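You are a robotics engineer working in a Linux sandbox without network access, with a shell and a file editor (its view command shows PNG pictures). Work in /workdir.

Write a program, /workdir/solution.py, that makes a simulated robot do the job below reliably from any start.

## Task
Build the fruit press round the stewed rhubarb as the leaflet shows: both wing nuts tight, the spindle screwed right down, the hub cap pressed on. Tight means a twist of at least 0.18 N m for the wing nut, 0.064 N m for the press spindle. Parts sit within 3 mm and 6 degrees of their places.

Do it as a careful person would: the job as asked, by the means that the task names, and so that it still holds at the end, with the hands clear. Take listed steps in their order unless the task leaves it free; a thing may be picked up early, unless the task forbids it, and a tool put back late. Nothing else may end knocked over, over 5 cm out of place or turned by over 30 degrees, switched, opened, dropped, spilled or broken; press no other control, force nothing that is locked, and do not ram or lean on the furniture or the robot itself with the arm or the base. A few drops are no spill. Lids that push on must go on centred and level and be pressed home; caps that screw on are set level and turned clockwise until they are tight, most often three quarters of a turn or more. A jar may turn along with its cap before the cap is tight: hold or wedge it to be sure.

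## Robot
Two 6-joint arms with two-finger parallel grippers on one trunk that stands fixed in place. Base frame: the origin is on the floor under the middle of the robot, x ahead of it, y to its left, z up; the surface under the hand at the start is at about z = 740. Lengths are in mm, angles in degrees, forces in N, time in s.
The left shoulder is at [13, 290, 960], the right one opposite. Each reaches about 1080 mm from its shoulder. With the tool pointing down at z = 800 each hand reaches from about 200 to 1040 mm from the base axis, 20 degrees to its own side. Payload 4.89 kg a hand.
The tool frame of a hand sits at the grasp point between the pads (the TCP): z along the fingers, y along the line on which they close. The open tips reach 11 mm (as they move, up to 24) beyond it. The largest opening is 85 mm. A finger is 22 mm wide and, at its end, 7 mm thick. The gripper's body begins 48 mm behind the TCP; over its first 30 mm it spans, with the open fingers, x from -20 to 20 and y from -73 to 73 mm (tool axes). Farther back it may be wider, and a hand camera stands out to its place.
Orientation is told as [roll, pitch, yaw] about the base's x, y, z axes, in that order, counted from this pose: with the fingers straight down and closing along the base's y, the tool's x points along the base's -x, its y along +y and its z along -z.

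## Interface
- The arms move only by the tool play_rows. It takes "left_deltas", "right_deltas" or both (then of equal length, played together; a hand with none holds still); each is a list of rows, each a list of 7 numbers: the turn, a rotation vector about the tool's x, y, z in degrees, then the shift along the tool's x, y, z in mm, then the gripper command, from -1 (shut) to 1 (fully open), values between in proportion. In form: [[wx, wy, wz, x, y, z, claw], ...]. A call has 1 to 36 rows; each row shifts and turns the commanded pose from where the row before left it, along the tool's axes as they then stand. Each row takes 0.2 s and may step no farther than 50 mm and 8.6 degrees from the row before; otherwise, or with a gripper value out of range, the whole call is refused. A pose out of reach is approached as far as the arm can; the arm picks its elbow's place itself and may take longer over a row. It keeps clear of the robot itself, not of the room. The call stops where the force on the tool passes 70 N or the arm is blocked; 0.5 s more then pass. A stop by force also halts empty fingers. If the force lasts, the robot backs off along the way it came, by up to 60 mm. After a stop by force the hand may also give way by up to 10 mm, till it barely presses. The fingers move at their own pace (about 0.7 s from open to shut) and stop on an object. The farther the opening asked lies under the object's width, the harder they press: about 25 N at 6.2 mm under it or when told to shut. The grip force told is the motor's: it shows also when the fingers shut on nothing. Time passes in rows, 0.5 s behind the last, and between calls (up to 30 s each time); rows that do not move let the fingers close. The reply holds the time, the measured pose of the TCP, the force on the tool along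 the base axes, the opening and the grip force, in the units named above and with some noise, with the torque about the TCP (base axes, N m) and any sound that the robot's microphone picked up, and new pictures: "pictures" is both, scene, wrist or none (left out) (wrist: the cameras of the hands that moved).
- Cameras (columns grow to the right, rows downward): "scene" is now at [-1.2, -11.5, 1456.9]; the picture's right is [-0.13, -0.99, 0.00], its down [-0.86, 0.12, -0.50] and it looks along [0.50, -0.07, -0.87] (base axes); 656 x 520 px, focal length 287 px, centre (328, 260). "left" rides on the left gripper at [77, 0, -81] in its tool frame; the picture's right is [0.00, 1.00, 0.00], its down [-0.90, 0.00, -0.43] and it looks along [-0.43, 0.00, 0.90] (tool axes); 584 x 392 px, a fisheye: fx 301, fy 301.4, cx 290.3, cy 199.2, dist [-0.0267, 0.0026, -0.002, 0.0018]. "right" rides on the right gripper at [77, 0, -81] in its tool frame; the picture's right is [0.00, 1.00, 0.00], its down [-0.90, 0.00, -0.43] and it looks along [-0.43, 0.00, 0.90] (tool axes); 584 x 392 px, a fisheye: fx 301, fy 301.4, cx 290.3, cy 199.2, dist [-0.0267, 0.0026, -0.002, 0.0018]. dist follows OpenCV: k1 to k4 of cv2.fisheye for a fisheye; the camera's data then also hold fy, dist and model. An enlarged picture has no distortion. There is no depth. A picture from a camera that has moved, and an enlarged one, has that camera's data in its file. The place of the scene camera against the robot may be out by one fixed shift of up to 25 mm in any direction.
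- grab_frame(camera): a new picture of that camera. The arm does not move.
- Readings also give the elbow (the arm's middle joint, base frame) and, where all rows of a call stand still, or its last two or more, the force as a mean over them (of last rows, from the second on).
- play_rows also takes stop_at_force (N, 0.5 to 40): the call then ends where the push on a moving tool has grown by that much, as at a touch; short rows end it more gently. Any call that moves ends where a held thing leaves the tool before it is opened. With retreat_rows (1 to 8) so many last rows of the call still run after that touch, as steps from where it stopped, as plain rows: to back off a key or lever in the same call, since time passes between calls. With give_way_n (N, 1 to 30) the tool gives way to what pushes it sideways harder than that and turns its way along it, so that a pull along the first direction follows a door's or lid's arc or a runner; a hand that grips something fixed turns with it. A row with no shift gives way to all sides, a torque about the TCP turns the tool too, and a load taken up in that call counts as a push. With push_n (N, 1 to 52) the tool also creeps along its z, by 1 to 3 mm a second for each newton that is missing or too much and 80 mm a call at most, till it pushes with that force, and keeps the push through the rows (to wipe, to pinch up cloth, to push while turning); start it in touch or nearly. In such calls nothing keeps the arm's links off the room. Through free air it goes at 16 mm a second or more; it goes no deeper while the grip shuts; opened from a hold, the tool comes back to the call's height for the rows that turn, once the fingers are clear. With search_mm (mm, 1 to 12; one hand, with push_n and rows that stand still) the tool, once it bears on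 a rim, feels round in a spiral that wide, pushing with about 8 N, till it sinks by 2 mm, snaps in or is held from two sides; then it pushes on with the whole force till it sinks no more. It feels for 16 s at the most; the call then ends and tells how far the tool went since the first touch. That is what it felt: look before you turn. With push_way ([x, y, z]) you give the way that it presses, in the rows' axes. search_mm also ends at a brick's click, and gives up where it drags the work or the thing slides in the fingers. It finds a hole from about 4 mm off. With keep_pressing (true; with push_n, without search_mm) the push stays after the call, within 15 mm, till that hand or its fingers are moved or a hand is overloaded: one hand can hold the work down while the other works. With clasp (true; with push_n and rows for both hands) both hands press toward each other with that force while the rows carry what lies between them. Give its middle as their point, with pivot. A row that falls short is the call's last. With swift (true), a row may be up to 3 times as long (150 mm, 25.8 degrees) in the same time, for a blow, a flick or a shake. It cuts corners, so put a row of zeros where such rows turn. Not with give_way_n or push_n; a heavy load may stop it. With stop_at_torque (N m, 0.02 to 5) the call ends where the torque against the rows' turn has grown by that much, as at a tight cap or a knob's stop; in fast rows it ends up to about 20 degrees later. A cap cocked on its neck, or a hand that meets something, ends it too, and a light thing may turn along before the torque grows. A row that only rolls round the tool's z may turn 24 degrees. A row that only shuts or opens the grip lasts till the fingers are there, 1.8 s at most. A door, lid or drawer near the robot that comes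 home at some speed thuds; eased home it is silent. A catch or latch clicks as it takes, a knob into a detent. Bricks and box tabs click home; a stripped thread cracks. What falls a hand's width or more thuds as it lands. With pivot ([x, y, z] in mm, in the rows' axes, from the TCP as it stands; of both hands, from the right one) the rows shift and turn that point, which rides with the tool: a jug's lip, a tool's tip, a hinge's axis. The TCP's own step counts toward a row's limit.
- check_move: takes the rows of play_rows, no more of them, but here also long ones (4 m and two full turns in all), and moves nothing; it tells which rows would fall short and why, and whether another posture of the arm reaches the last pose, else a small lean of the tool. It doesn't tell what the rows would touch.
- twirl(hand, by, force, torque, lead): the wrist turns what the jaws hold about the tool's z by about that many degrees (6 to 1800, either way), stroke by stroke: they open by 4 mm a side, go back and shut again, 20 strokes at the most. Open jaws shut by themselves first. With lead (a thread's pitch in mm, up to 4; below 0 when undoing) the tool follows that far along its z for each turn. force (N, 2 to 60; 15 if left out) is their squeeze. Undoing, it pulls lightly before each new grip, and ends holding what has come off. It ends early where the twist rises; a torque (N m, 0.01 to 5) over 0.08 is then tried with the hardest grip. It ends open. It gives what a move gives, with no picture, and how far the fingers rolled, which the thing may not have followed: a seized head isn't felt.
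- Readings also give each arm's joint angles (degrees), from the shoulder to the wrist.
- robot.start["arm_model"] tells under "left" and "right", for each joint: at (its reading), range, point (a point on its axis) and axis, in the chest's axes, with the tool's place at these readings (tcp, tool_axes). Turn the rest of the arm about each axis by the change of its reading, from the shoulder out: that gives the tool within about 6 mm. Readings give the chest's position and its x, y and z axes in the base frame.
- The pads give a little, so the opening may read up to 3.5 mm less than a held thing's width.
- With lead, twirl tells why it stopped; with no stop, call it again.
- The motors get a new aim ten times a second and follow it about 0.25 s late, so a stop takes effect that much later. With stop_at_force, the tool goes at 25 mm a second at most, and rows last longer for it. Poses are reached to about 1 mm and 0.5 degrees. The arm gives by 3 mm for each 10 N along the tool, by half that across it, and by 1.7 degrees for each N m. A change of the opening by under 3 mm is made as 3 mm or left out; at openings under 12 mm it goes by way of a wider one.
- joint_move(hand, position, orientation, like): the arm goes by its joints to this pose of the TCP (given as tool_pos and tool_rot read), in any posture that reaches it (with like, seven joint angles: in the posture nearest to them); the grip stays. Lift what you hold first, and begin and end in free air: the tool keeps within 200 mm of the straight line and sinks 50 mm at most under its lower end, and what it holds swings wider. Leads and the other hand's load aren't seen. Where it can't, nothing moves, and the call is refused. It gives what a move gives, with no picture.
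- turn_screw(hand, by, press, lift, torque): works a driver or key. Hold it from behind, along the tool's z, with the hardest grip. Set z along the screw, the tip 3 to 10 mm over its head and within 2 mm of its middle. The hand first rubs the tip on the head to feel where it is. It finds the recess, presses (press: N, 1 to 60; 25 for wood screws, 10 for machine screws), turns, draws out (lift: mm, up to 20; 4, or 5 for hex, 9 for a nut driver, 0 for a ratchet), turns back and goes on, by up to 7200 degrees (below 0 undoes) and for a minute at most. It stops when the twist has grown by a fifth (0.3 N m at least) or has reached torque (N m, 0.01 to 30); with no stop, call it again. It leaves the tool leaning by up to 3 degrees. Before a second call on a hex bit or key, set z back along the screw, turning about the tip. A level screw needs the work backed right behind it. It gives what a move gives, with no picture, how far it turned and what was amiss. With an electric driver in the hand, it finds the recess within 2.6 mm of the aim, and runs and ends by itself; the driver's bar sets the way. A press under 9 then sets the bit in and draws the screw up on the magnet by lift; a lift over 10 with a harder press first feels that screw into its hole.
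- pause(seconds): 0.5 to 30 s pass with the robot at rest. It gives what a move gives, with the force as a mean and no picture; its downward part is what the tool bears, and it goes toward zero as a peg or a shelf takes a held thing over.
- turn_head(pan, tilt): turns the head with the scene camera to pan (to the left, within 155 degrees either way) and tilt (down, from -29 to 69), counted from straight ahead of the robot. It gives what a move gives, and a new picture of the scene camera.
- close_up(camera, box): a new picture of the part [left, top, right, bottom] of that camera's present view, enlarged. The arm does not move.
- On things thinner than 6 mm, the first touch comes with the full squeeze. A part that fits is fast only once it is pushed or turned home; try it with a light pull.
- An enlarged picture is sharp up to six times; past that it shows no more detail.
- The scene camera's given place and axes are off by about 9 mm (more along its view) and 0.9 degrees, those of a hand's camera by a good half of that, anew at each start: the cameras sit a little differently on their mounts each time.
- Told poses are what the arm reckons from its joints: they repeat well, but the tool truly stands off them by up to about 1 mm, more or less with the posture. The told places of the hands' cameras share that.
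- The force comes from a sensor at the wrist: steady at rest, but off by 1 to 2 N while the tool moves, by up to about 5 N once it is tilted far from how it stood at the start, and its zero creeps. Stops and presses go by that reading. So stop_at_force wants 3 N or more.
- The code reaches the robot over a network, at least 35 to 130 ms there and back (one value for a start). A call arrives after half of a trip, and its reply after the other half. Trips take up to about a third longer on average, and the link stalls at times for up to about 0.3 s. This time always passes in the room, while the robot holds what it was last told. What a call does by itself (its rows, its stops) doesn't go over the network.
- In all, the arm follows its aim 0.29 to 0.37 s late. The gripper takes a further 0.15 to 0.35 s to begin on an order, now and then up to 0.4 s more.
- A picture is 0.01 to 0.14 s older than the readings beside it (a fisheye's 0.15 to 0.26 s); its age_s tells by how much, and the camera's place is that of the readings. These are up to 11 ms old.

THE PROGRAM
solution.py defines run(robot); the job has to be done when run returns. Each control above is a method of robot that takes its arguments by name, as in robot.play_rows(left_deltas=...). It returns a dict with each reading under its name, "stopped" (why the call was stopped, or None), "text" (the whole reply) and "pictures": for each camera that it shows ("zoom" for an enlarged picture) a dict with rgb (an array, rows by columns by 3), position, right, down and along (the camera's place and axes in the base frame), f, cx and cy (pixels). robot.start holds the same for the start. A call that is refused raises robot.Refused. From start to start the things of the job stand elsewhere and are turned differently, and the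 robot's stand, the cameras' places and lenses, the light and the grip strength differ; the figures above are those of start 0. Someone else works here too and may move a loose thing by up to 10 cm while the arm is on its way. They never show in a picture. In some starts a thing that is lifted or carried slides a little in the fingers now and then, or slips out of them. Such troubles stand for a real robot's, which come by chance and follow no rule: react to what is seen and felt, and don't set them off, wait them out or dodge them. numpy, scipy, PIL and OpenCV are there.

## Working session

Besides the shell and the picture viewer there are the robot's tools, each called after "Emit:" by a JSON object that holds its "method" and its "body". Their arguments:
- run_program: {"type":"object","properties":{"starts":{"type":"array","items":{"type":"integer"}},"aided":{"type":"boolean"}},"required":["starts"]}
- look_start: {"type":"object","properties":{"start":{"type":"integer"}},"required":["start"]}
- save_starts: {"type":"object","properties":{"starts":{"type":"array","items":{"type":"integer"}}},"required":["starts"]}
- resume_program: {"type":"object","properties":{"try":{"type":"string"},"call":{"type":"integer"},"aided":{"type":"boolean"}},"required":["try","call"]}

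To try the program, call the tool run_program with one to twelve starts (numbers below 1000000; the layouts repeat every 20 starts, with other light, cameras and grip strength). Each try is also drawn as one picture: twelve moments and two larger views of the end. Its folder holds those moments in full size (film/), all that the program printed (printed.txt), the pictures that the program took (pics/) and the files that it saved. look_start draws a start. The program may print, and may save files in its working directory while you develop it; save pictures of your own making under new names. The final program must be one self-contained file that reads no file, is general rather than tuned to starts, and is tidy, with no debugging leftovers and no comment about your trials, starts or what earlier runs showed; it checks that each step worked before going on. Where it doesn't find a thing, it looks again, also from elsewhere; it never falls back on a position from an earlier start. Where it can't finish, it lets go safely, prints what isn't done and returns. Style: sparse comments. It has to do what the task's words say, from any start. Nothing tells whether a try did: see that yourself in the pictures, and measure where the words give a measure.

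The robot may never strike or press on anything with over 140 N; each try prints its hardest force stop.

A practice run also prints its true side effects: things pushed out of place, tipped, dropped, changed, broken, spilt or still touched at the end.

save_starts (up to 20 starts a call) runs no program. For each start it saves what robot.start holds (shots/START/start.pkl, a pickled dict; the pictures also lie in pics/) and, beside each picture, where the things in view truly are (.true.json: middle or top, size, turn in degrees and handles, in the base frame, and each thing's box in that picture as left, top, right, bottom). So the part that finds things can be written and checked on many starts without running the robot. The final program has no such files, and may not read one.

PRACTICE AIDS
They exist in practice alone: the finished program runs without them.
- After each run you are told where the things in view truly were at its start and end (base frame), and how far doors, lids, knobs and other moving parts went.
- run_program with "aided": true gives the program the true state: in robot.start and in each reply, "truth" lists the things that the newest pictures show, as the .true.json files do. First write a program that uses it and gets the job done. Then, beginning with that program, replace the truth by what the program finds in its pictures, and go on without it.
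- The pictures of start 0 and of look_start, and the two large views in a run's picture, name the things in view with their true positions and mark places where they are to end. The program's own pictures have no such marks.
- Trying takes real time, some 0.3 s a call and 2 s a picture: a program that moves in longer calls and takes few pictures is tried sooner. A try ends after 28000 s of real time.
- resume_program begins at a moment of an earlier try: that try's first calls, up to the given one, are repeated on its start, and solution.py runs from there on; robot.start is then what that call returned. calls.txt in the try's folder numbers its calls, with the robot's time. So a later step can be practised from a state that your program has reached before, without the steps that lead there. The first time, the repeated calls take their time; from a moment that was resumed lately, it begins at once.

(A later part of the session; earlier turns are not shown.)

```bash
cd /workdir && wc -l src/* && cat src/60_job.py
```

```text
   260 src/10_geometry.py
    95 src/15_arm.py
   190 src/20_parts.py
   203 src/30_vision.py
    91 src/35_detect.py
    28 src/36_scene.py
   206 src/40_bench.py
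   253 src/50_arm.py
   222 src/55_plan.py
   547 src/60_job.py
   122 src/90_debug.py
    55 src/explib.py
    57 src/xarm.py
  2329 total


# ---------------------------------------------------------------- the job

ATTEMPTS, SURVEYS = 20, 16
BASE_SIGHTS = [((0, 0, 40), 270, 0, 0, 360), ((0, 0, 60), 270, -60, 10, 330), ((0, 0, 60), 270, 75, 20, 330),
               ((-POST, 0, 150), 190, 30, 35, 150), ((POST, 0, 150), 190, -30, 35, 150)]


class Job:
    def __init__(self, robot):
        self.robot, self.bench = robot, Bench()
        self.arms = {hand: Arm(robot, hand, self.bench) for hand in SIDE}
        self.arm = self.arms['left']
        self.surveys = self.done = 0
        self.press_touched = False

    def build(self):
        self.get_bearings()
        self.survey()
        self.assemble()

    def assemble(self):
        while self.done < len(STEPS):
            self.fit_part(STEPS[self.done])
            self.done += 1

    def use(self, hand):
        """That arm, with the other one out of the way."""
        if self.arm.hand != hand:
            self.arm.park()
            self.arm = self.arms[hand]
        return self.arm

    @property
    def both(self):
        return sorted(self.arms.values(), key=lambda arm: arm is not self.arm)

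    def arm_for(self, p):
        along = apply(inv(self.bench.base.T), p)[0]
        return self.use('left' if along < -130 else 'right' if along > 60 else self.arm.hand)

    # ------------------------------------------------------------ finding things

    def get_bearings(self):
        for arm in self.arms.values():
            arm.park()
        self.furnish(*self.overview())
        for hand in SIDE:
            self.calibrate_camera(self.use(hand))

    def furnish(self, base, mat, leaflet):
        bench = self.bench
        bench.base, bench.mat = Thing(BASE, base), Thing(MAT, mat)
        bench.base.fitted = True
        bench.things.append(bench.base)
        bench.floor.append(bench.mat)
        behind = [slab((-520, -100), (200, 420), (-9, 60), mat), slab((-1500, 1500), (420, 600), (-9, 1000), mat)]
        bench.room += [Thing(EASEL, leaflet), *behind]
        bench.unseen = [slab((-600, 600), (-220, 260), (-9, 100), mat)]

    def overview(self):
        """The poses of base, mat and leaflet, as the scene camera tells them."""
        for pan, tilt in (None, None), (0, 58), (-20, 52), (20, 52), (0, 42):
            reply = self.robot.turn_head(pan=pan, tilt=tilt) if tilt else self.robot.grab_frame(camera='scene')
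            view = View(reply['pictures']['scene'], np.eye(4), np.eye(4))
            share, base = find_base(view)
            if share > 0.45:
                share, mat = find_mat(view, base)
                if share > 0.45:
                    level = (TABLE_HEIGHT + MAT_THICKNESS - base[2, 3]) * UP
                    leaflet = shifted(find_leaflet(view, mat)[1], level)
                    return shifted(base, level), flat(*mat[:2, 3], (base[:3, 3] + level)[2], yaw_of(mat)), leaflet
        raise Trouble('the base of the press is not in sight')

    def look_at_base(self, T, point, distance, yaw, tilt, size):
        arm, p = self.arm, apply(T, point)
        arm.visit(p, distance, (tilt, tilt - 15), -SIDE[arm.hand] * yaw)
        return arm.look(p, size)

    def calibrate_camera(self, arm):
        """Learns from looks at the base how the hand's camera sits, and where the base is for this arm."""
        bench = self.bench
        views = [self.look_at_base(bench.base.T, *BASE_SIGHTS[0])]
        T = search(views, BASE.shape, [bench.base.T @ spun(a) for a in range(-4, 5, 2)], grid(42, 3), 3)[0][1]
        T = fit(views, BASE.shape, T, np.array([20, 20, 2, 0.1, 0.1, 5]), (6, 4, 3, 2))[1]
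        views += [self.look_at_base(T, *sight) for sight in BASE_SIGHTS[1:]]
        T = calibrate(arm.mount, views, BASE.shape, T, (8, 8, 6, 6, 4, 4, 3, 2.5, 1.6, 1), 20)
        T[2, 3] = self.feel_plate(T) - PLATE_TOP
        arm.base = calibrate(arm.mount, views, BASE.shape, T, (2.5, 1.6, 1, 0.7, 0.6), 0.001)
        if support(views, BASE.shape, arm.base) < 0.4:
            raise Trouble('the base of the press is not made out')
        level = flat(*arm.base[:3, 3], yaw_of(arm.base))
        change = level @ inv(flat(*bench.base.T[:3, 3], yaw_of(bench.base.T)))
        bench.base.T = level
        for thing in [bench.mat] + bench.room[1:] + bench.unseen:
            thing.T = change @ thing.T

    def feel_plate(self, base):
        """The height of the base's plate, by touch."""
        arm, opening = self.arm, 30
        middle = apply(base, (0, 0, PLATE_TOP))
        choices = tips_down_at(middle, opening)
        gaps = np.min([arm.gaps(backed(choices, back), opening, [Thing(POSTS, base)]) for back in (0, 25, 50)], 0)
        cost = np.where(within_reach(arm.hand, choices) & (gaps > 12), arm.travel(choices) - 5 * gaps, np.inf)
        for T in choices[np.argsort(cost)[:min(np.isfinite(cost).sum(), 3)]]:
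            if arm.move(backed(T, 45), opening, [T]):
                arm.trim(backed(T, 15))
                short = arm.touch(backed(T, -8), 3.5, 2.5)
                tips = apply(arm.tool, [(x, y, reach_of_tips(opening)) for x in (-11, 11) for y in (-22, 22)])
                arm.glide(backed(T, 45))
                if abs(short - 8) < 6:
                    return tips[:, 2].min()
        return middle[2]

    def follow_base(self):
        """Makes up for a shift of the press, such as a part that jams may cause."""
        bench, base = self.bench, self.arm.base
        views = among([self.look_at_base(base, *sight) for sight in BASE_SIGHTS], bench.others(bench.base))
        T = search(views, BASE.shape, [base @ spun(a) for a in range(-5, 6)], grid(18, 1.5), 1.5)[0][1]
        share, T = fit(views, BASE.shape, T, np.array([5, 5, 0.001, 0.001, 0.001, 3]))
        if share > support(views, BASE.shape, base) + 0.03:
            change = T @ inv(base)
            for arm in self.both:
                arm.base = change @ arm.base
            for thing in bench.things:
                thing.T = change @ thing.T if thing.fitted else thing.T

    def survey(self):
        """Looks over the whole table and finds all loose things anew, each time from other places."""
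        if self.surveys == SURVEYS:
            raise Trouble('looking over the table again does not help')
        bench, views = self.bench, []
        aside, tilt = [((0, 0), 0), ((90, -50), -15), ((-70, 50), 15), ((160, 0), 0)][self.surveys % 4]
        self.surveys += 1
        stations = [('right', 60), ('right', 350), ('left', -270)]
        for hand, x in sorted(stations, key=lambda station: station[0] != self.arm.hand):
            for y in (-24, 146) if x != 350 else (146, -24):
                arm, p = self.use(hand), apply(bench.mat.T, (x + np.sign(x) * aside[0], y + aside[1], 0))
                arm.visit(p, 320, (tilt, tilt - 15, tilt + 15), 0)
                views.append(arm.look(p, 420))
        bench.take_stock(views)

    def close_looks(self, thing):
        arm, p, reach = self.arm_for(thing.middle), thing.middle, thing.shape.reach
        views = []
        for tilts in (0, -12, 15), (35, -38, -52):
            arm.visit(p, 165 + reach, tilts, seen=thing)
            views.append(arm.look(p, 2 * reach + 45))
        return among(views, self.bench.others(thing))

    def inspect(self, thing):
        """Fits the thing's pose to two close looks, and tells whether they bear it out."""
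        for _ in range(2):
            views, expected = self.close_looks(thing), thing.middle
            share, thing.T = self.bench.identify(views, thing)
            if share < 0.3 or np.linalg.norm(thing.middle - expected) < (22 if share > 0.8 else 8):
                break
        for other in self.bench.neighbours(thing, 22):
            part, T = fit(among(views, self.bench.others(other)), other.shape, other.T, np.array([2, 2, 1, 1, 1, 2.0]))
            other.T = T if part > 0.55 else other.T
        return share > (0.64 if thing.kind.small else 0.52)

    def locate(self, kind, thing):
        """That thing, or else another loose one of its kind, seen from near."""
        bench = self.bench
        for _ in range(5):
            if thing not in bench.things:
                loose = [other for other in bench.all_of(kind) if not other.fitted]
                thing = min(loose, key=lambda other: np.linalg.norm(other.middle - bench.base.middle), default=None)
            if thing:
                if self.inspect(thing):
                    return thing
                bench.mistakes.append((kind, thing.T[:3, 3]))
            self.survey()
        raise Trouble(f'the {kind.name} is not in sight')

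    # ------------------------------------------------------------ one step of the leaflet

    def fit_part(self, step):
        thing, problem = None, None
        for _ in range(ATTEMPTS):
            try:
                thing = self.locate(step.kind, thing)
                doubtful, self.press_touched = self.press_touched, False
                if self.in_place(thing, step):
                    thing.fitted = self.finish(thing, step)
                elif doubtful:
                    self.follow_base()
                else:
                    self.bring(thing, step)
                if thing.fitted:
                    return
            except Trouble as trouble:
                problem = trouble
                self.recover()
        raise Trouble(problem or f'the {step.kind.name} does not sit right')

    def bring(self, thing, step):
        """Takes the part one move nearer to its place, or else makes it easier to grip."""
        if any(self.clear_away(other) for other in self.bench.lying_on(thing)):
            return
        if thing.misses > 1 and self.nudge(thing):
            return
        if self.pick(thing, step, RANKS):
            self.put(step, RANKS)
        elif not (self.clear_away(self.hindrance(thing, step)) or self.nudge(thing)):
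            self.survey()
            raise Trouble(f'there is no way to grip the {thing.kind.name}')

    def nudge(self, thing):
        """Slides a small part to where it has more room; tells whether there was a way to."""
        if not thing.kind.small or thing.bottom > self.bench.level + 3:
            return False
        thing.T = self.bench.seated(thing)
        for arm in self.both:
            for start, end in shoves(arm, thing):
                if self.use(arm.hand).move(shifted(start, 32 * UP), FORK, [start, end]):
                    way, thing.misses = unit(end[:3, 3] - start[:3, 3]), 0
                    self.bench.misgrips.append(start)
                    arm.trim(shifted(start, 25 * UP))
                    if arm.touch(start, 3.5) < 2:
                        arm.touch(end, 8)
                        tips = apply(arm.tool, (0, 0, reach_of_tips(FORK)))
                        thing.T = shifted(thing.T, max(0, (tips - thing.middle) @ way + 19) * way)
                        arm.glide(shifted(arm.aim, -4 * way))
                    arm.glide(shifted(arm.aim, 35 * UP))
                    return True
        return False

    def clear_away(self, thing):
        possible = thing and thing.kind.pinches and self.inspect(thing) and self.pick(thing, None, RANKS[1:])
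        if possible:
            self.put(None, RANKS[1:])
        return possible

    def hindrance(self, thing, step):
        """The loose neighbour without which the part could be gripped, if there is one."""
        bench, things = self.bench, self.bench.things
        try:
            for other in bench.neighbours(thing, 60):
                bench.things = bench.others(other) if other.kind.pinches else bench.things
                if any(plans(self.both, thing, step, RANKS)):
                    return other
        finally:
            bench.things = things

    def in_place(self, thing, step):
        aside, above, turn = step.miss(thing.T, self.arm.base)
        lowest = step.thread.seat - step.place[2, 3] if step.thread else 0
        highest = step.entry if step.kind is CAP else 0
        return aside < 2.2 and lowest - 3 < above < highest + 3 and turn < 4.5

    def finish(self, thing, step):
        if step.thread:
            return self.screw_down(thing, step)
        return self.press_home(thing, step) if step.kind is CAP else True

    def recover(self):
        arm = self.arm
        if arm.held and self.still_holds():
            arm.width = arm.gap
            try:
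                self.lift()
                self.put(None, RANKS[1:])
            except Trouble:
                if arm.held and self.still_holds():
                    self.set_down()
        if arm.opening == SHUT:
            arm.grip(min(OPEN_WIDE, max(arm.gap, arm.width) + SPARE))

    def pick(self, thing, step, ranks):
        """Grips and lifts the part; tells whether there was a way to."""
        thing.T = self.bench.seated(thing)
        for arm, grasp in plans(self.both, thing, step, ranks):
            T, width = grasp.at(thing.T), grasp.pinch.width
            top = apply(inv(T) @ thing.T, thing.shape.corners)[:, 2].min()
            standoff = np.clip(reach_of_tips(width) - top + 8, 20, 45)
            if self.use(arm.hand).move(backed(T, standoff), width + SPARE, [T, shifted(T, 30 * UP)]):
                break
        else:
            return False
        self.last_look(thing)
        T = grasp.at(thing.T)
        arm.trim(backed(T, standoff - 3))
        self.bench.misgrips.append(T)
        thing.misses += 1
        if not (self.reach_round(thing, T, width) and self.close_on(grasp.pinch)):
            arm.glide(backed(arm.aim, 25))
            raise Trouble(f'the fingers missed the {thing.kind.name}')
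        hold = inv(arm.tool) @ thing.T
        arm.held, arm.hold = thing, shifted(hold, (0, -apply(hold, grasp.pinch.middle)[1], 0))
        self.lift()
        self.check_hold()
        if apply(arm.hold, grasp.pinch.middle)[2] - apply(hold, grasp.pinch.middle)[2] > 6:
            self.set_down()
            raise Trouble(f'the {thing.kind.name} slid in the fingers')
        self.bench.misgrips.pop()
        thing.misses = 0
        return True

    def reach_round(self, thing, T, width):
        """Lowers the open fingers to T. Near the ground they feel for it, and leave room for their swing."""
        arm = self.arm
        arm.aim = arm.tool
        if arm.gaps(T[None], width, self.bench.floor)[0] > (2.4 if thing.kind is NUT else 1.4):
            return arm.touch(T, 3.5) < 2.5
        if arm.touch(backed(T, -4), 3.5) > 6.5:
            return False
        arm.glide(shifted(arm.aim, (reach_of_tips(width) - reach_of_tips(arm.gap) + 0.4) * UP))
        return True

    def close_on(self, pinch):
        """Shuts the fingers, by stages where the pinch is a ticklish one; they open again if it fails."""
        arm, width = self.arm, pinch.width
        arm.width = width
        for opening in (width + 3, width - 2.5) if pinch.span else ():
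            arm.grip(opening)
        if not pinch.span or arm.squeeze > 5:
            arm.grip(SHUT)
            if max(width - 4.5, 2) < arm.gap < width + 3.5:
                return True
        arm.grip(min(OPEN_WIDE, max(arm.gap, width) + SPARE))
        return False

    def last_look(self, thing):
        """Checks, with the fingers just over it, that the thing still lies as it did."""
        views = among([self.arm.look(thing.middle, 2 * thing.shape.reach + 45)], self.bench.others(thing))
        share, T = fit(views, thing.shape, thing.T, np.array([1.5, 1.5, 0.3, 0.5, 0.5, 2]), (2, 1.3, 1, 0.7))
        if share < 0.35 or apart(T, thing.T)[0] > 3:
            raise Trouble(f'the {thing.kind.name} has moved')
        thing.T = T

    def lift(self):
        """Raises the held part straight up till it is clear of its neighbours."""
        arm = self.arm
        heights = np.arange(25, 200, 10)
        T = shifted(np.tile(arm.aim, (len(heights), 1, 1)), heights[:, None] * UP)
        gaps = clearance(spread(T @ arm.hold, arm.held.shape.cloud), 0, self.bench.others(arm.held))
        arm.glide(T[np.argmax(gaps > 12)], 10)

    def still_holds(self):
        arm = self.arm
        if arm.gap < 2:
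            arm.held.T, arm.held = arm.tool @ arm.hold, None
        return arm.held is not None

    def check_hold(self):
        """Sees how the part lies in the fingers now."""
        arm = self.arm
        thing, T = arm.held, arm.tool @ arm.hold
        if not self.still_holds():
            raise Trouble(f'the {thing.kind.name} slipped out')
        if abs(arm.gap - arm.width) > 4.5:
            raise Trouble(f'the {thing.kind.name} has turned in the fingers')
        views = among([arm.look(apply(T, thing.shape.middle), 2 * thing.shape.reach + 45)], self.bench.others(thing))
        axes, pads = arm.tool[:3, :3], apply(arm.tool, (0, 0, reach_of_tips(arm.gap) - 5))
        found = [fit(views, thing.shape, T, np.array([0.5, 0.5, 1.0, 1.5, 3, 1.5]), (1.6, 1.0, 0.7), axes)]
        swung = [turned(T, a, pads, axes[:, 1]) for a in range(-40, 41, 4)]
        for _, T in search(views, thing.shape, swung, np.arange(-6, 20.0)[:, None] * -UP, 0.7)[:2]:
            share, T = fit(views, thing.shape, T, np.array([1.5, 0.5, 1.5, 1.5, 4, 1.5]), (1.6, 1.0, 0.7), axes)
            found.append((share - 0.1, T))
        arm.hold = inv(arm.tool) @ best_of(found)[1]

    def put(self, step, ranks=RANKS):
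        """Takes the held part to the best place that this grip allows, and lets it go there."""
        arm = self.arm
        thing = arm.held
        for _ in range(5):
            hold = arm.hold
            place, T = best_place(arm, thing, step, hold, arm.width, ranks)
            if place is None:
                raise Trouble(f'there is no room to set the {thing.kind.name} down')
            if not arm.move(shifted(T, (place.entry + 16) * UP), onward=[T], pace=0.5 if thing.kind is BASKET else 1):
                raise Trouble(f'there is no way to the place of the {thing.kind.name}')
            self.check_hold()
            if max(apart(hold, arm.hold)) < 4:
                break
        else:
            raise Trouble(f'the {thing.kind.name} keeps shifting in the fingers')
        self.lower(place, T @ hold @ inv(arm.hold))
        if place.step and step.thread:
            self.start_thread(step)
        self.let_go()

    def let_go(self):
        arm = self.arm
        arm.held.T, arm.held = arm.tool @ arm.hold, None
        arm.grip(arm.width + SPARE)
        arm.glide(backed(arm.aim, 35))

    def set_down(self):
        """Lowers what is held onto whatever lies under it."""
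        arm = self.arm
        arm.aim = arm.tool
        arm.touch(shifted(arm.aim, (TABLE_HEIGHT - arm.aim[2, 3]) * UP), 4)
        self.let_go()

    def lower(self, place, T):
        """Lowers the held part to T, feeling for its guide if need be. Deep in that, it may slide the rest."""
        arm = self.arm
        self.press_touched |= bool(place.step)
        for height in (14,) if np.isinf(place.slack) else (9, 4):
            arm.trim(shifted(T, (place.entry + height) * UP))
        for search_width in (4, 0):
            end = shifted(arm.aim, (T[2, 3] - place.beyond - arm.aim[2, 3]) * UP)
            short = arm.touch(end, place.push) - place.beyond
            if not self.still_holds():
                raise Trouble('the part slipped out')
            if short < place.slack:
                return
            if search_width and place.entry > 5:
                way = (-UP @ arm.tool[:3, :3]).tolist()
                arm.play(arm.still(2), push_n=10, search_mm=search_width, push_way=way)
                arm.aim = arm.tool
        if not place.step or short > place.entry - 15:
            raise Trouble(f'the {arm.held.kind.name} does not go down')

    # ------------------------------------------------------------ threads and the cap

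    def start_thread(self, step):
        """Turns the held part onto its thread, and tries with a light pull that it has caught."""
        arm = self.arm
        axis = apply(arm.aim @ arm.hold, (0, 0, 0))
        path = [turned(arm.aim, -a, axis) for a in np.linspace(0, FIRST_TURN, 37)]
        if arm.play(rows_along(path, SHUT), push_n=5, stop_at_torque=0.15):
            reached = np.argmin([apart(arm.tool, T)[1] for T in path])
            arm.play(rows_along([arm.tool, *path[reached::-1]], SHUT))
        top = arm.tool
        path = [top, shifted(top, 6 * UP), shifted(top, 1.2 * UP)]
        arm.play(rows_along(path[:2], SHUT, 3) + arm.still(2))
        arm.aim = arm.tool
        if arm.tool[2, 3] - top[2, 3] > 1.8 and arm.force[2] > -5:
            raise Trouble(f'the {step.kind.name} did not catch its thread')
        arm.play(rows_along(path[1:], SHUT) + arm.still(2))
        arm.aim = arm.tool

    def take_for_turning(self, thing, step):
        """Grips a part on its thread, with the wrist wound back."""
        arm, thread = self.arm, step.thread
        centre = arm.base @ step.place
        upright = flat(*centre[:2, 3], thing.T[2, 3], yaw_of(thing.T))
        T = np.array([Grasp(thread.pinch).at(way) for way in thing.kind.likenesses(upright, 10)])
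        fine = np.all([within_reach(arm.hand, T @ spun(a)) for a in np.linspace(0, thread.stroke, 21)], 0)
        if not fine.any():
            fine = np.all([within_reach(arm.hand, T @ spun(a)) for a in (0, 45, 90)], 0)
        T = T[fine][0]
        if apart(arm.aim, T)[0] > 8 or tilt_of(arm.aim) < 178:
            if not arm.move(backed(T, 40), thread.sweep, [T]):
                raise Trouble(f'there is no way to the {thing.kind.name}')
            arm.trim(backed(T, 25))
            if arm.touch(T, 4) > 2:
                raise Trouble(f'the fingers did not get round the {thing.kind.name}')
        else:
            q = solve_arm(arm.hand, np.array([arm.aim, T]))[0][:, 5]
            self.roll(SIDE[arm.hand] * (q[0] - q[1]), 24)
            arm.trim(T)
        zero = (arm.twist + 2 * arm.steady_twist(2)) / 3
        arm.width = thread.pinch.width
        arm.grip(SHUT)
        if abs(arm.gap - arm.width) > 4:
            raise Trouble(f'the fingers missed the {thing.kind.name}')
        return zero

    def roll(self, degrees, step, **options):
        """Rolls the tool clockwise; tells how far it went, and whether a stop ended it."""
        arm = self.arm
        start, before = arm.aim, solve_arm(arm.hand, arm.tool[None])[0][0, 5]
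        n = int(np.ceil(abs(degrees) / step))
        stopped = arm.play([[0, 0, degrees / n, 0, 0, 0, claw(arm.opening)]] * n, **options)
        went = SIDE[arm.hand] * (before - solve_arm(arm.hand, arm.tool[None])[0][0, 5])
        arm.aim = start @ spun(went if stopped else degrees)
        if 'push_n' in options:
            arm.aim[2, 3] = arm.tool[2, 3]
        return went, stopped

    def turn(self, thing, thread, degrees, step, **options):
        went, stopped = self.roll(degrees, step, **options)
        thing.T = shifted(thing.T @ spun(-went), -thread.pitch * went / 360 * UP)
        return stopped

    def turn_left(self):
        """How far the wrist can still roll clockwise."""
        arm = self.arm
        return JOINT_RANGE[5, 1] + SIDE[arm.hand] * solve_arm(arm.hand, arm.aim[None])[0][0, 5]

    def screw_down(self, thing, step):
        arm, thread = self.arm, step.thread
        seat = arm.base[2, 3] + thread.seat
        for _ in range(24):
            zero = self.take_for_turning(thing, step)
            degrees = min(thread.stroke, self.turn_left())
            free = np.clip((thing.T[2, 3] - seat - 1.5) / thread.pitch * 360, 0, degrees)
            felt = False
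            for span, pace in (free, 24), (degrees - free, 6):
                if span > 3 and not felt:
                    felt = self.turn(thing, thread, span, pace, push_n=2, stop_at_torque=thread.snug)
            tight = felt and self.tighten(thing, thread, zero)
            arm.grip(thread.sweep)
            if tight:
                arm.glide(backed(arm.aim, 40))
                return self.inspect(thing) and abs(thing.T[2, 3] - seat) < 3
        return False

    def tighten(self, thing, thread, zero):
        """Turns in small steps till the torque has held, at rest, in several of them."""
        arm, proof = self.arm, 0
        for _ in range(40):
            share = (min(arm.twist, arm.steady_twist(1)) - zero) / thread.torque
            proof += share if share > 1 else 0
            if proof >= 3 or self.turn_left() < 5:
                break
            self.turn(thing, thread, 3, 3)
        return proof >= 3

    def press_home(self, cap, step):
        arm = self.arm
        top = apply(cap.T, (0, 0, CAP.shape.corners[:, 2].max()))
        T = tips_down_at(top, SHUT)
        T = T[np.argmin(np.where(within_reach(arm.hand, T), arm.travel(T), np.inf))]
        if not arm.move(backed(T, 25), 1, [T]):
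            raise Trouble('there is no way to the hub cap')
        arm.grip(SHUT)
        arm.trim(backed(T, 6))
        arm.touch(backed(T, -4), 5)
        arm.play(arm.still(14), push_n=52)
        arm.aim = arm.tool
        arm.glide(backed(arm.aim, 50))
        return self.inspect(cap) and step.miss(cap.T, arm.base)[1] < (2.5 if arm.snapped else 1)

    def leave(self):
        """Lets go of what is held, as gently as may be, and clears the hands."""
        arm = self.arm
        if arm.held:
            self.set_down()
        arm.park()


def run(robot):
    job = Job(robot)
    for stage in job.build, job.leave:
        try:
            stage()
        except (Trouble, robot.Refused) as trouble:
            print('Stopped:', trouble)
    if job.done < len(STEPS):
        print('Not fitted:', ', '.join(step.kind.name for step in STEPS[job.done:]))
```

```bash
cd /workdir && cat src/50_arm.py
```

```text
# ---------------------------------------------------------------- moving

OPEN_WIDE, SHUT = 85, 0
TRANSIT_GAP = 22


def rows_along(path, opening, step=48.0, turn=8.3):
    """Rows that lead from the first of the poses through the others."""
    rows = []
    for A, B in zip(path, path[1:]):
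        D = inv(A) @ B
        spin, shift = rotvec(D[:3, :3]), D[:3, 3]
        n = int(np.ceil(max(1, np.linalg.norm(shift) / step, np.linalg.norm(spin) / turn)))
        rows += [[*spin / n, *shift @ from_rotvec(spin * i / n) / n, claw(opening)] for i in range(n)]
    return rows


def claw(opening):
    return np.clip(opening / 42.5 - 1, -1, 1)


def by_joints(hand, A, B, step, turn):
    """Poses from A to B on the way that turns all joints evenly."""
    a, b = solve_arm(hand, np.array([A, B]))[0]
    n = 4
    for _ in range(2):
        path = [tool_pose(hand, a + (b - a) * i / n) for i in range(n + 1)]
        longest = np.max([apart(*leg) for leg in zip(path, path[1:])], 0)
        n = int(np.ceil(n * max(longest[0] / step, longest[1] / turn, 1e-3)))
    return [tool_pose(hand, a + (b - a) * i / n) for i in range(1, n + 1)]


def viewpoint(p, distance, yaw, tilt):
    """The tool's pose from which its camera looks at p, that many degrees from straight down."""
    R = rot('z', yaw) @ rot('y', angle_between(GAZE, UP) - tilt) @ DOWN
    return pose(p - R @ (distance * GAZE + LENS), R)


def tips_down_at(p, opening):
    """The upright poses of the tool that have the finger tips at p."""
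    return np.array([backed(pose(p, rot('z', a) @ DOWN), reach_of_tips(opening)) for a in range(0, 360, 15)])


class Arm:
    def __init__(self, robot, hand, bench):
        self.robot, self.hand, self.bench = robot, hand, bench
        self.snapped = False
        self.read(robot.start)
        self.aim, self.opening = self.tool, OPEN_WIDE
        self.mount = np.eye(4)
        self.camera = View(robot.start['pictures'][hand], self.tool, self.mount)
        self.base = None
        self.held = self.hold = self.width = None

    def read(self, reply):
        turn = Rotation.from_euler('xyz', reply[f'{self.hand}_tool_rot'], degrees=True)
        self.tool = pose(reply[f'{self.hand}_tool_pos'], turn.as_matrix() @ DOWN)
        self.gap, self.squeeze = reply[f'{self.hand}_finger_gap'], reply[f'{self.hand}_gripper_force']
        self.force = np.array(reply[f'{self.hand}_ft_force'])
        self.twist = -np.array(reply[f'{self.hand}_torque']) @ self.tool[:3, 2]
        self.snapped |= 'snap' in reply.get('text', '')

    def send(self, rows, **options):
        reply = self.robot.play_rows(**{f'{self.hand}_deltas': np.array(rows, float).tolist()}, **options)
        self.read(reply)
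        return reply['stopped']

    def play(self, rows, **options):
        """Plays the rows and tells whether a stop that was asked for ended them."""
        for i in range(0, len(rows), 36):
            stop = self.send(rows[i:i + 36], **options)
            if stop:
                if 'left the tool' in stop:
                    self.grip(self.opening)
                if options and 'limit' not in stop:
                    return True
                self.aim = self.tool
                raise Trouble(stop)
        return False

    def still(self, count):
        return [[0] * 6 + [claw(self.opening)]] * count

    def drive(self, rows, goal):
        """Plays rows that should end at the goal, and makes up for what they miss."""
        for _ in range(3):
            self.play(rows + self.still(2))
            distance, angle = apart(self.tool, goal)
            if distance < 2.5 and angle < 1.3:
                self.aim = goal
                return
            self.aim = self.tool
            if distance > 35 or angle > 10 or np.linalg.norm(self.force) > 15:
                break
            rows = rows_along([self.aim, goal], self.opening, 10)
        raise Trouble('the arm fell short')

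    def glide(self, goal, step=14.0):
        self.drive(rows_along([self.aim, goal], self.opening, step), goal)

    def trim(self, goal):
        """A short move in free air that also takes out what the last one missed."""
        self.aim = self.tool
        self.glide(goal)

    def touch(self, T, force, step=4.0):
        """Goes straight toward T until it bears on something; tells how far short it ended."""
        way = unit(T[:3, 3] - self.aim[:3, 3])
        stopped = self.play(rows_along([self.aim, T], self.opening, step), stop_at_force=force)
        short = (T[:3, 3] - self.tool[:3, 3]) @ way
        self.aim = shifted(T, -short * way) if stopped else T
        return short

    def grip(self, opening):
        """A light part that rattles between the pads halts the fingers, so they are told again."""
        self.opening = opening
        for _ in range(3):
            if not self.send(self.still(1)):
                break
            self.aim = self.tool

    def steady_twist(self, count):
        """The mean of that many readings of the clockwise torque that the tool exerts at rest."""
        total = 0
        for _ in range(count):
            self.read(self.robot.pause(seconds=0.5))
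            total += self.twist
        return total / count

    def look(self, p, size):
        """An enlarged picture of a field that wide round the point p."""
        camera = self.camera
        camera.tool = self.tool
        middle, half = camera.project(p), size * camera.scale(p) / 2
        frame = np.r_[np.maximum(middle - half, 0), np.minimum(middle + half, camera.size)]
        if np.any(frame[2:] - frame[:2] < 20):
            raise Trouble('the camera is turned away')
        picture = self.robot.close_up(camera=self.hand, box=frame.tolist())['pictures']['zoom']
        return View(picture, self.tool, self.mount, [(fingers(round(self.gap)), self.tool)])

    def gaps(self, T, opening, things):
        """The gap between the arm and the things at each of the tool's poses."""
        return clearance(*arm_spheres(self.hand, T, opening), things)

    def travel(self, T):
        """How far the joints are from each of the tool's poses."""
        q = solve_arm(self.hand, np.concatenate([self.aim[None], T]))[0]
        return np.abs(q[1:] - q[0]) @ (1, 1, 1, 0.7, 0.7, 0.4)

    def least_gap(self, path, opening):
        T = np.array(path)
        if not within_reach(self.hand, T, 3).all():
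            return -np.inf
        things = self.bench.obstacles(self.held) + self.bench.floor
        gap = self.gaps(T, opening, things).min()
        return min(gap, clearance(spread(T @ self.hold, self.held.shape.cloud), 0, things).min()) if self.held else gap

    def exits(self, T, opening):
        """Poses above or behind T that a straight move reaches without coming nearer to anything."""
        start = self.least_gap([T], opening)
        found = [(T, 0.0, start)]
        for way in [UP] if T[2, 2] < -0.98 else [UP, -T[:3, 2]]:
            for length in range(20, 341, 20):
                far = shifted(T, length * way)
                gap = self.least_gap([shifted(far, -10 * way), far], opening)
                if gap <= min(start - 1.5, 8):
                    break
                if gap > TRANSIT_GAP and (length <= 100 or length % 60 == 40):
                    found.append((far, length, gap))
        return found

    def routes(self, start, goal, opening):
        """Clear ways to the goal, the shortest first, as the poses where the sweep begins and ends."""
        pairs = itertools.product(self.exits(start, self.gap), self.exits(goal, opening))
        pairs = sorted(pairs, key=lambda p: p[0][1] + p[1][1] + 1.5 * apart(p[0][0], p[1][0])[0])
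        for (A, _, first), (B, _, last) in pairs:
            distance, angle = apart(A, B)
            needed = min(first - 1.5, last - 1.5, TRANSIT_GAP) if distance + 3 * angle < 90 else TRANSIT_GAP
            if min(first, last) > needed > 0 and all(
                    self.least_gap(by_joints(self.hand, A, B, *steps), width) > needed
                    for steps in ((70, 25), (14, 6)) for width in {self.gap, opening}):
                yield A, B

    def allows(self, path):
        rows = rows_along([self.aim, *path], self.opening, 1e4, 1e4)
        reply = self.robot.check_move(**{f'{self.hand}_deltas': np.array(rows, float).tolist()})
        return 'short' not in reply['text']

    def move(self, goal, opening=None, onward=(), pace=1.0):
        """Goes to the goal round what is known, provided that the onward poses can be reached from there."""
        width = opening or self.gap
        if self.least_gap([goal], width) < -1:
            return False
        self.back_out()
        if not any(self.routes(self.aim, goal, width)):
            for hub in self.hubs():
                if any(self.routes(hub, goal, width)) and self.sweep(hub, None, (), pace):
                    break
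        return self.sweep(goal, opening, onward, pace)

    def back_out(self):
        """Feels its way out where the hand is hemmed in."""
        for way in -self.aim[:3, 2], UP, UP:
            if self.exits(self.aim, self.gap)[-1][2] <= TRANSIT_GAP:
                self.aim = self.tool
                self.touch(shifted(self.aim, 40 * way), 10)

    def hubs(self):
        """High poses to go by where there is no direct way, the nearest first."""
        pan, *_, roll = solve_arm(self.hand, self.aim[None])[0][0]
        pans = sorted((-40, 0, 25, 45), key=lambda other: abs(other - pan))
        return [tool_pose(self.hand, (other, 2, 88, 90, 90, np.clip(roll, -160, 160))) for other in pans]

    def sweep(self, goal, opening, onward, pace):
        for A, B in itertools.islice(self.routes(self.aim, goal, opening or self.gap), 3):
            if self.allows([A, *by_joints(self.hand, A, B, 120, 30), goal, *onward]):
                rows = rows_along([self.aim, A, A], self.opening, 48 * pace)
                sweep = by_joints(self.hand, A, B, 44 * pace, 7.5 * pace)
                waits = max(0, 3 - len(sweep)) if opening not in (None, self.opening) else 0
                self.opening = opening or self.opening
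                self.drive(rows + rows_along([A, *sweep], self.opening, 48 * pace) + self.still(waits), B)
                if B is not goal:
                    near = goal + (B - goal) * min(1, 45 / apart(B, goal)[0])
                    rows = rows_along([B, near], self.opening, 48 * pace)
                    self.drive(rows + rows_along([near, goal], self.opening, 15), goal)
                return True
        return False

    def visit(self, p, distance, tilts, yaw=None, seen=None):
        """Brings the camera to look at p at one of the tilts, from a side where the thing seen is not hidden."""
        choices = list(itertools.product((0, 40, 90), range(-180, 180, 15), range(len(tilts))))
        T = np.array([viewpoint(p, distance + more, side, tilts[k]) for more, side, k in choices])
        cost = self.travel(T) + [2.5 * more + 80 * k + 3 * abs(0 if yaw is None else wrap(side - yaw))
                                 for more, side, k in choices]
        usable = np.flatnonzero(within_reach(self.hand, T))
        usable = usable[self.gaps(T[usable], OPEN_WIDE, self.bench.obstacles() + self.bench.floor) > TRANSIT_GAP + 2]
        usable = usable[np.argsort(cost[usable])][:40]
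        if seen:
            points = apply(seen.T, seen.shape.corners[::3] + 0.5 * UP)
            for i in usable:
                hidden = [other.shape.hides(apply(inv(other.T), points), apply(inv(other.T) @ T[i], LENS))
                          for other in self.bench.others(seen)]
                cost[i] += 500 * np.any(hidden, 0).mean()
        if not any(self.move(T[i], OPEN_WIDE) for i in usable[np.argsort(cost[usable])][:8]):
            raise Trouble('there is no place to look from')

    def park(self):
        s = SIDE[self.hand]
        home = pose((380, 700 * s, 1100), rot('z', 45 * s) @ DOWN)
        if apart(self.aim, home)[0] > 10 and not self.move(home):
            raise Trouble(f'the {self.hand} arm has no way out')
```

```bash
cd /workdir && cat src/55_plan.py
```

```text
# ---------------------------------------------------------------- the leaflet's steps, and grips for them

SPARE = 7.5
FORK = 12
FIRST_TURN = 295


class Thread:
    """seat: the part's height when right down; snug: the torque that tells so; torque: what it is tightened to."""

    def __init__(self, pitch, seat, snug, torque, pinch, sweep, stroke):
        self.pitch, self.seat, self.snug, self.torque = pitch, seat, snug, torque
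        self.pinch, self.sweep, self.stroke = pinch, sweep, stroke


class Step:
    """Where a part is let go, in the base's frame. entry: the height over that at which it meets its guide."""

    def __init__(self, kind, place, entry, push=12.0, thread=None):
        self.kind, self.place, self.entry, self.push, self.thread = kind, place, entry, push, thread

    def miss(self, T, base):
        """How far a part at T stands aside from its place, above it, and turned from it."""
        kind, local = self.kind, inv(base @ self.place) @ T
        off = apply(local, kind.shape.middle) - kind.shape.middle
        turn = abs(wrap(yaw_of(local), kind.period)) if kind.period and not self.thread else 0
        return np.hypot(off[0], off[1]), off[2], np.hypot(tilt_of(local), turn)


NUT_THREAD = Thread(1.25, 173, 0.13, 0.24, NUT.pinches[2], 52, 180)
SPINDLE_THREAD = Thread(3.9, 139, 0.06, 0.08, SPINDLE.pinches[0], 42, 300)
ENDS = (-1, 1)
STEPS = [
    Step(PAN, flat(0, 0, PLATE_TOP), 10),
    Step(BASKET, flat(0, 0, PAN_FLOOR), 22),
    *[Step(BOARD, flat(0, 0, RHUBARB, yaw), 32) for yaw in (0, 180)],
    *[Step(BLOCK, flat(end * BLOCK_OFFSET, 0, 104, 90), 2, 6) for end in ENDS],
    Step(PAD, flat(0, 0, 124), 2, 6),
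    *[Step(COLLAR, flat(end * POST, 0, SHOULDER), STUD_TOP - SHOULDER) for end in ENDS],
    Step(BEAM, flat(0, 0, 150), STUD_TOP - 150, 15),
    *[Step(WASHER, flat(end * POST, 0, 170), STUD_TOP - 170) for end in ENDS],
    *[Step(NUT, flat(end * POST, 0, 180.5), 2, 6, NUT_THREAD) for end in ENDS],
    Step(SPINDLE, flat(0, 0, 155.5), 15, 6, SPINDLE_THREAD),
    Step(WHEEL, flat(0, 0, 205), 30),
    Step(CAP, flat(0, 0, 227), 8, 15),
]


class Grasp:
    def __init__(self, pinch, facing=0, lean=0, depth=None, aside=0):
        self.pinch, self.facing, self.lean, self.aside = pinch, facing, lean, aside
        self.depth = pinch.depths[0] if depth is None else depth
        self.cost = pinch.cost + lean ** 2 / 12 + 15 * (pinch.depths[0] - self.depth) + aside ** 2

    def at(self, T):
        """The tool's pose on a part at T. On a part that lies, the pads close level."""
        pinch = self.pinch
        across, down, depth = T[:3, :3] @ pinch.ways[self.facing], -T[:3, 2], self.depth
        if lies(T):
            across, down, depth = unit(across * [1, 1, 0]), -UP, depth + abs(across[2]) * pinch.span / 2
        R = np.c_[np.cross(across, down), across, down] @ rot('y', self.lean)
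        return pose(apply(T, pinch.middle), R) @ pose((self.aside, 0, depth - reach_of_tips(pinch.width)))


class Place:
    """Poses in which a part may be let go, and what speaks against each.

    slack: how far short of them it may stop; beyond: how far past them the hand aims.
    """

    def __init__(self, poses, entry, push, slack, step=None, cost=0, beyond=6):
        self.poses, self.entry, self.push, self.slack = np.array(poses), entry, push, slack
        self.step, self.cost, self.beyond = step, cost, beyond


def working_cost(arm, T, width, rise, things):
    """What speaks against gripping or letting go at each of the tool's poses; inf where it can't be done."""
    stages = [(T, width), (T, width + SPARE), (backed(T, 18), width + SPARE), (backed(T, 40), width + SPARE),
              (shifted(T, rise / 2 * UP), width), (shifted(T, rise * UP), width)]
    fine = np.all([within_reach(arm.hand, stage) for stage, _ in stages[1:]], 0)
    gaps = np.full(len(T), 50.0)
    for stage, opening in stages:
        gaps[fine] = np.minimum(gaps[fine], arm.gaps(stage[fine], opening, things))
        fine[fine] = (gaps[fine] > 1.5) & (arm.gaps(stage[fine], opening, arm.bench.floor) > -0.6)
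    tilt = np.degrees(np.arccos(np.clip(-T[:, 2, 2], -1, 1)))
    return np.where(fine, 5 * (10 - gaps).clip(0) + tilt ** 2 / 24 + 0.15 * arm.travel(T), np.inf)


def grasps(arm, thing):
    """The best grasp that the arm has room for at each pinch, facing and lean: (cost, grasp)."""
    bench, found = arm.bench, {}
    things = bench.round_about(thing)
    for pinch in thing.kind.pinches:
        slope = np.abs(pinch.ways @ (thing.T[2, :3] if lies(thing.T) else UP))
        facings = np.flatnonzero(slope < min(slope.min() + 0.01, 0.38 if pinch.span else 0.8))
        options = [Grasp(pinch, *x) for x in itertools.product(facings, pinch.leans, pinch.depths, pinch.asides)]
        T = np.array([grasp.at(thing.T) for grasp in options]).reshape(-1, 4, 4)
        cost = working_cost(arm, T, pinch.width, 30, things) + [grasp.cost for grasp in options]
        for back in 0, 15:
            fine = np.isfinite(cost)
            cost[fine] += np.where(arm.gaps(backed(T[fine], back), pinch.width + SPARE, [thing]) > 0.5, 0, np.inf)
        fine = np.isfinite(cost)
        cost[fine] += 30 * (2.2 - arm.gaps(T[fine], pinch.width, bench.floor)).clip(0)
        cost += bench.bad_memories(T)
        for i in np.argsort(cost)[:np.isfinite(cost).sum()]:
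            found.setdefault((pinch, options[i].facing, options[i].lean), (cost[i], options[i]))
    return found.values()


def own_places(arm, thing, step, hold):
    T = arm.base @ step.place
    if not step.thread:
        return [Place(step.kind.likenesses(T), step.entry, step.push, step.kind.drop + 1, step)]
    if hold[2, 2] > -0.99:
        return []
    poses = np.array([T @ spun(a) for a in range(0, 360, 10)])
    fine = np.all([within_reach(arm.hand, poses @ spun(-a) @ inv(hold)) for a in np.linspace(0, FIRST_TURN, 21)], 0)
    return [Place(poses[fine], step.entry, step.push, 7, step)] if fine.any() else []


def upright_places(arm, thing, step, hold):
    """Ways to stand a part up. One that rights itself may go down aslant, one on its head goes on its side."""
    if thing.kind is SPINDLE:
        return [Place(SPINDLE.likenesses(flat(*stand.T[:2, 3], stand.bottom)), 34, 5, 3.5)
                for stand in arm.bench.all_of(STAND)]
    down = inv(hold)[:3, 2]
    slants = (13, 26) if len(thing.kind.rests) > 1 and abs(down[2]) < 0.7 else ()
    slants += tuple(a for a in (90, 100, 123) if a < tilt_of(thing.T) - 18)
    return (free_place(arm.bench, thing, R) for R in [UPRIGHT] + [rot(np.cross(down, -UP), a) for a in slants])


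def plain_places(arm, thing, step, hold):
    return [free_place(arm.bench, thing, thing.T[:3, :3])]


def free_place(bench, thing, R):
    """A nut is let go just over the mat: pressed on it aslant, it would spring from the fingers."""
    laid = np.array([thing.kind.resting(rot('z', a) @ R, np.zeros(2), 0) for a in range(0, 360, 30)])
    poses = np.reshape([shifted(laid, spot) for spot in bench.free_spots(thing)], (-1, 4, 4))
    return Place(poses, 2, 4, np.inf, None, np.arange(len(poses)) // len(laid) * 20, -1.2 if thing.kind is NUT else 4)


RANKS = (own_places, upright_places, plain_places)


def leads_on(arm, thing, step, T):
    """Whether the part, if it lay at T, could be stood up or fitted from there."""
    real, thing.T = thing.T, T
    found = any(plans([arm], thing, step, RANKS[:2]))
    thing.T = real
    return found


def best_place(arm, thing, step, hold, width, ranks):
    """The first place of those ranks that the arm can serve, and the tool's best pose for it."""
    for rank in ranks:
        for place in (place for place in rank(arm, thing, step, hold) if len(place.poses)):
            T, things = place.poses @ inv(hold), arm.bench.obstacles(thing)
            cost = place.cost + working_cost(arm, shifted(T, thing.kind.drop * UP), width, place.entry + 15, things)
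            order = np.argsort(cost)[:min(np.isfinite(cost).sum(), 24)]
            if len(order):
                halfway = step and rank is plain_places
                onward = (i for i in order if halfway and leads_on(arm, thing, step, place.poses[i]))
                return place, T[next(onward, order[0])]
    return None, None


def plans(arms, thing, step, ranks):
    """Grasps that lead on, as (arm, grasp): first those that serve a higher rank, and the first arm's."""
    options = [(cost + 150 * i, arm, grasp, inv(grasp.at(thing.T)) @ thing.T)
               for i, arm in enumerate(arms) for cost, grasp in grasps(arm, thing)]

    def with_slant(option):
        slant = 180 - tilt_of(option[3])
        return option[0] + (min(slant, 180 - slant) if thing.kind.reversible else slant) ** 2 / 24

    for rank in ranks:
        allowance = collections.Counter()
        for _, arm, grasp, hold in sorted(options, key=with_slant if rank is own_places else lambda option: option[0]):
            group = arm, abs(grasp.lean)
            if allowance[arm] < 4 and allowance[group] < 14 and (rank is plain_places or not grasp.pinch.rough):
                allowance[group] += 1
                if best_place(arm, thing, step, hold, grasp.pinch.width, [rank])[0]:
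                    allowance[arm] += 1
                    yield arm, grasp


def shove_cost(bench, thing, shift):
    """What speaks against sliding a part by that much; inf where it would meet something or leave its ground."""
    reach, end, things = thing.shape.reach, thing.middle + shift, bench.round_about(thing)
    track = apply(thing.T, thing.shape.cloud) + np.linspace(0, 1, 12)[:, None, None] * shift
    gaps = clearance(track, 0, things)
    beyond = np.abs(apply(inv(bench.mat.T), end)[:2]) - MAT.shape.corners.max(0)[:2]
    if gaps.min() < min(gaps[0] - 0.5, 3) or np.any(beyond > ((90, -15) if bench.mat in things else -reach)):
        return np.inf
    room = room_at(np.array([(*end[:2], thing.bottom)]), reach, things)[0]
    return 15 * max(0, 14 - room) + 4 * max(0, 320 - elbow_room(end)) + np.linalg.norm(shift)


def shoves(arm, thing):
    """Ways to slide a part to a handier place with the fingers' edges: the tool's first and last pose, best first."""
    options, P = [], apply(thing.T, thing.shape.cloud) - thing.middle
    for way in level_ways(range(0, 360, 20)):
        cost, length = min((shove_cost(arm.bench, thing, length * way), length) for length in (30, 55, 85))
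        choices = itertools.product((-1, 1), range(-36, 37, 12), (thing.bottom, arm.bench.level), (4, 18))
        for facing, lean, height, standoff in choices if np.isfinite(cost) else ():
            R = np.c_[facing * way, np.cross(way, UP) * facing, -UP] @ rot('y', lean)
            tips = (*thing.middle[:2], height + 2.2 + 11 * abs(R[2, 0]))
            T = shifted(backed(pose(tips, R), reach_of_tips(FORK)), -11 * way)
            start, end = shifted(T, ((P @ way).min() - standoff) * way), shifted(T, (length - 8) * way)
            options.append((cost + 6 * (height - thing.bottom) + standoff, start, end))
    if not options:
        return []
    cost, start, end = map(np.array, zip(*options))
    cost += arm.bench.bad_memories(start)
    for share in 0, 0.33, 0.67, 1:
        fine = np.isfinite(cost)
        things = arm.bench.round_about(thing) + [thing] * (share == 0)
        cost[fine] += working_cost(arm, (start + share * (end - start))[fine], FORK, 30, things) / 4
    return [(start[i], end[i]) for i in np.argsort(cost)[:min(np.isfinite(cost).sum(), 6)]]
```

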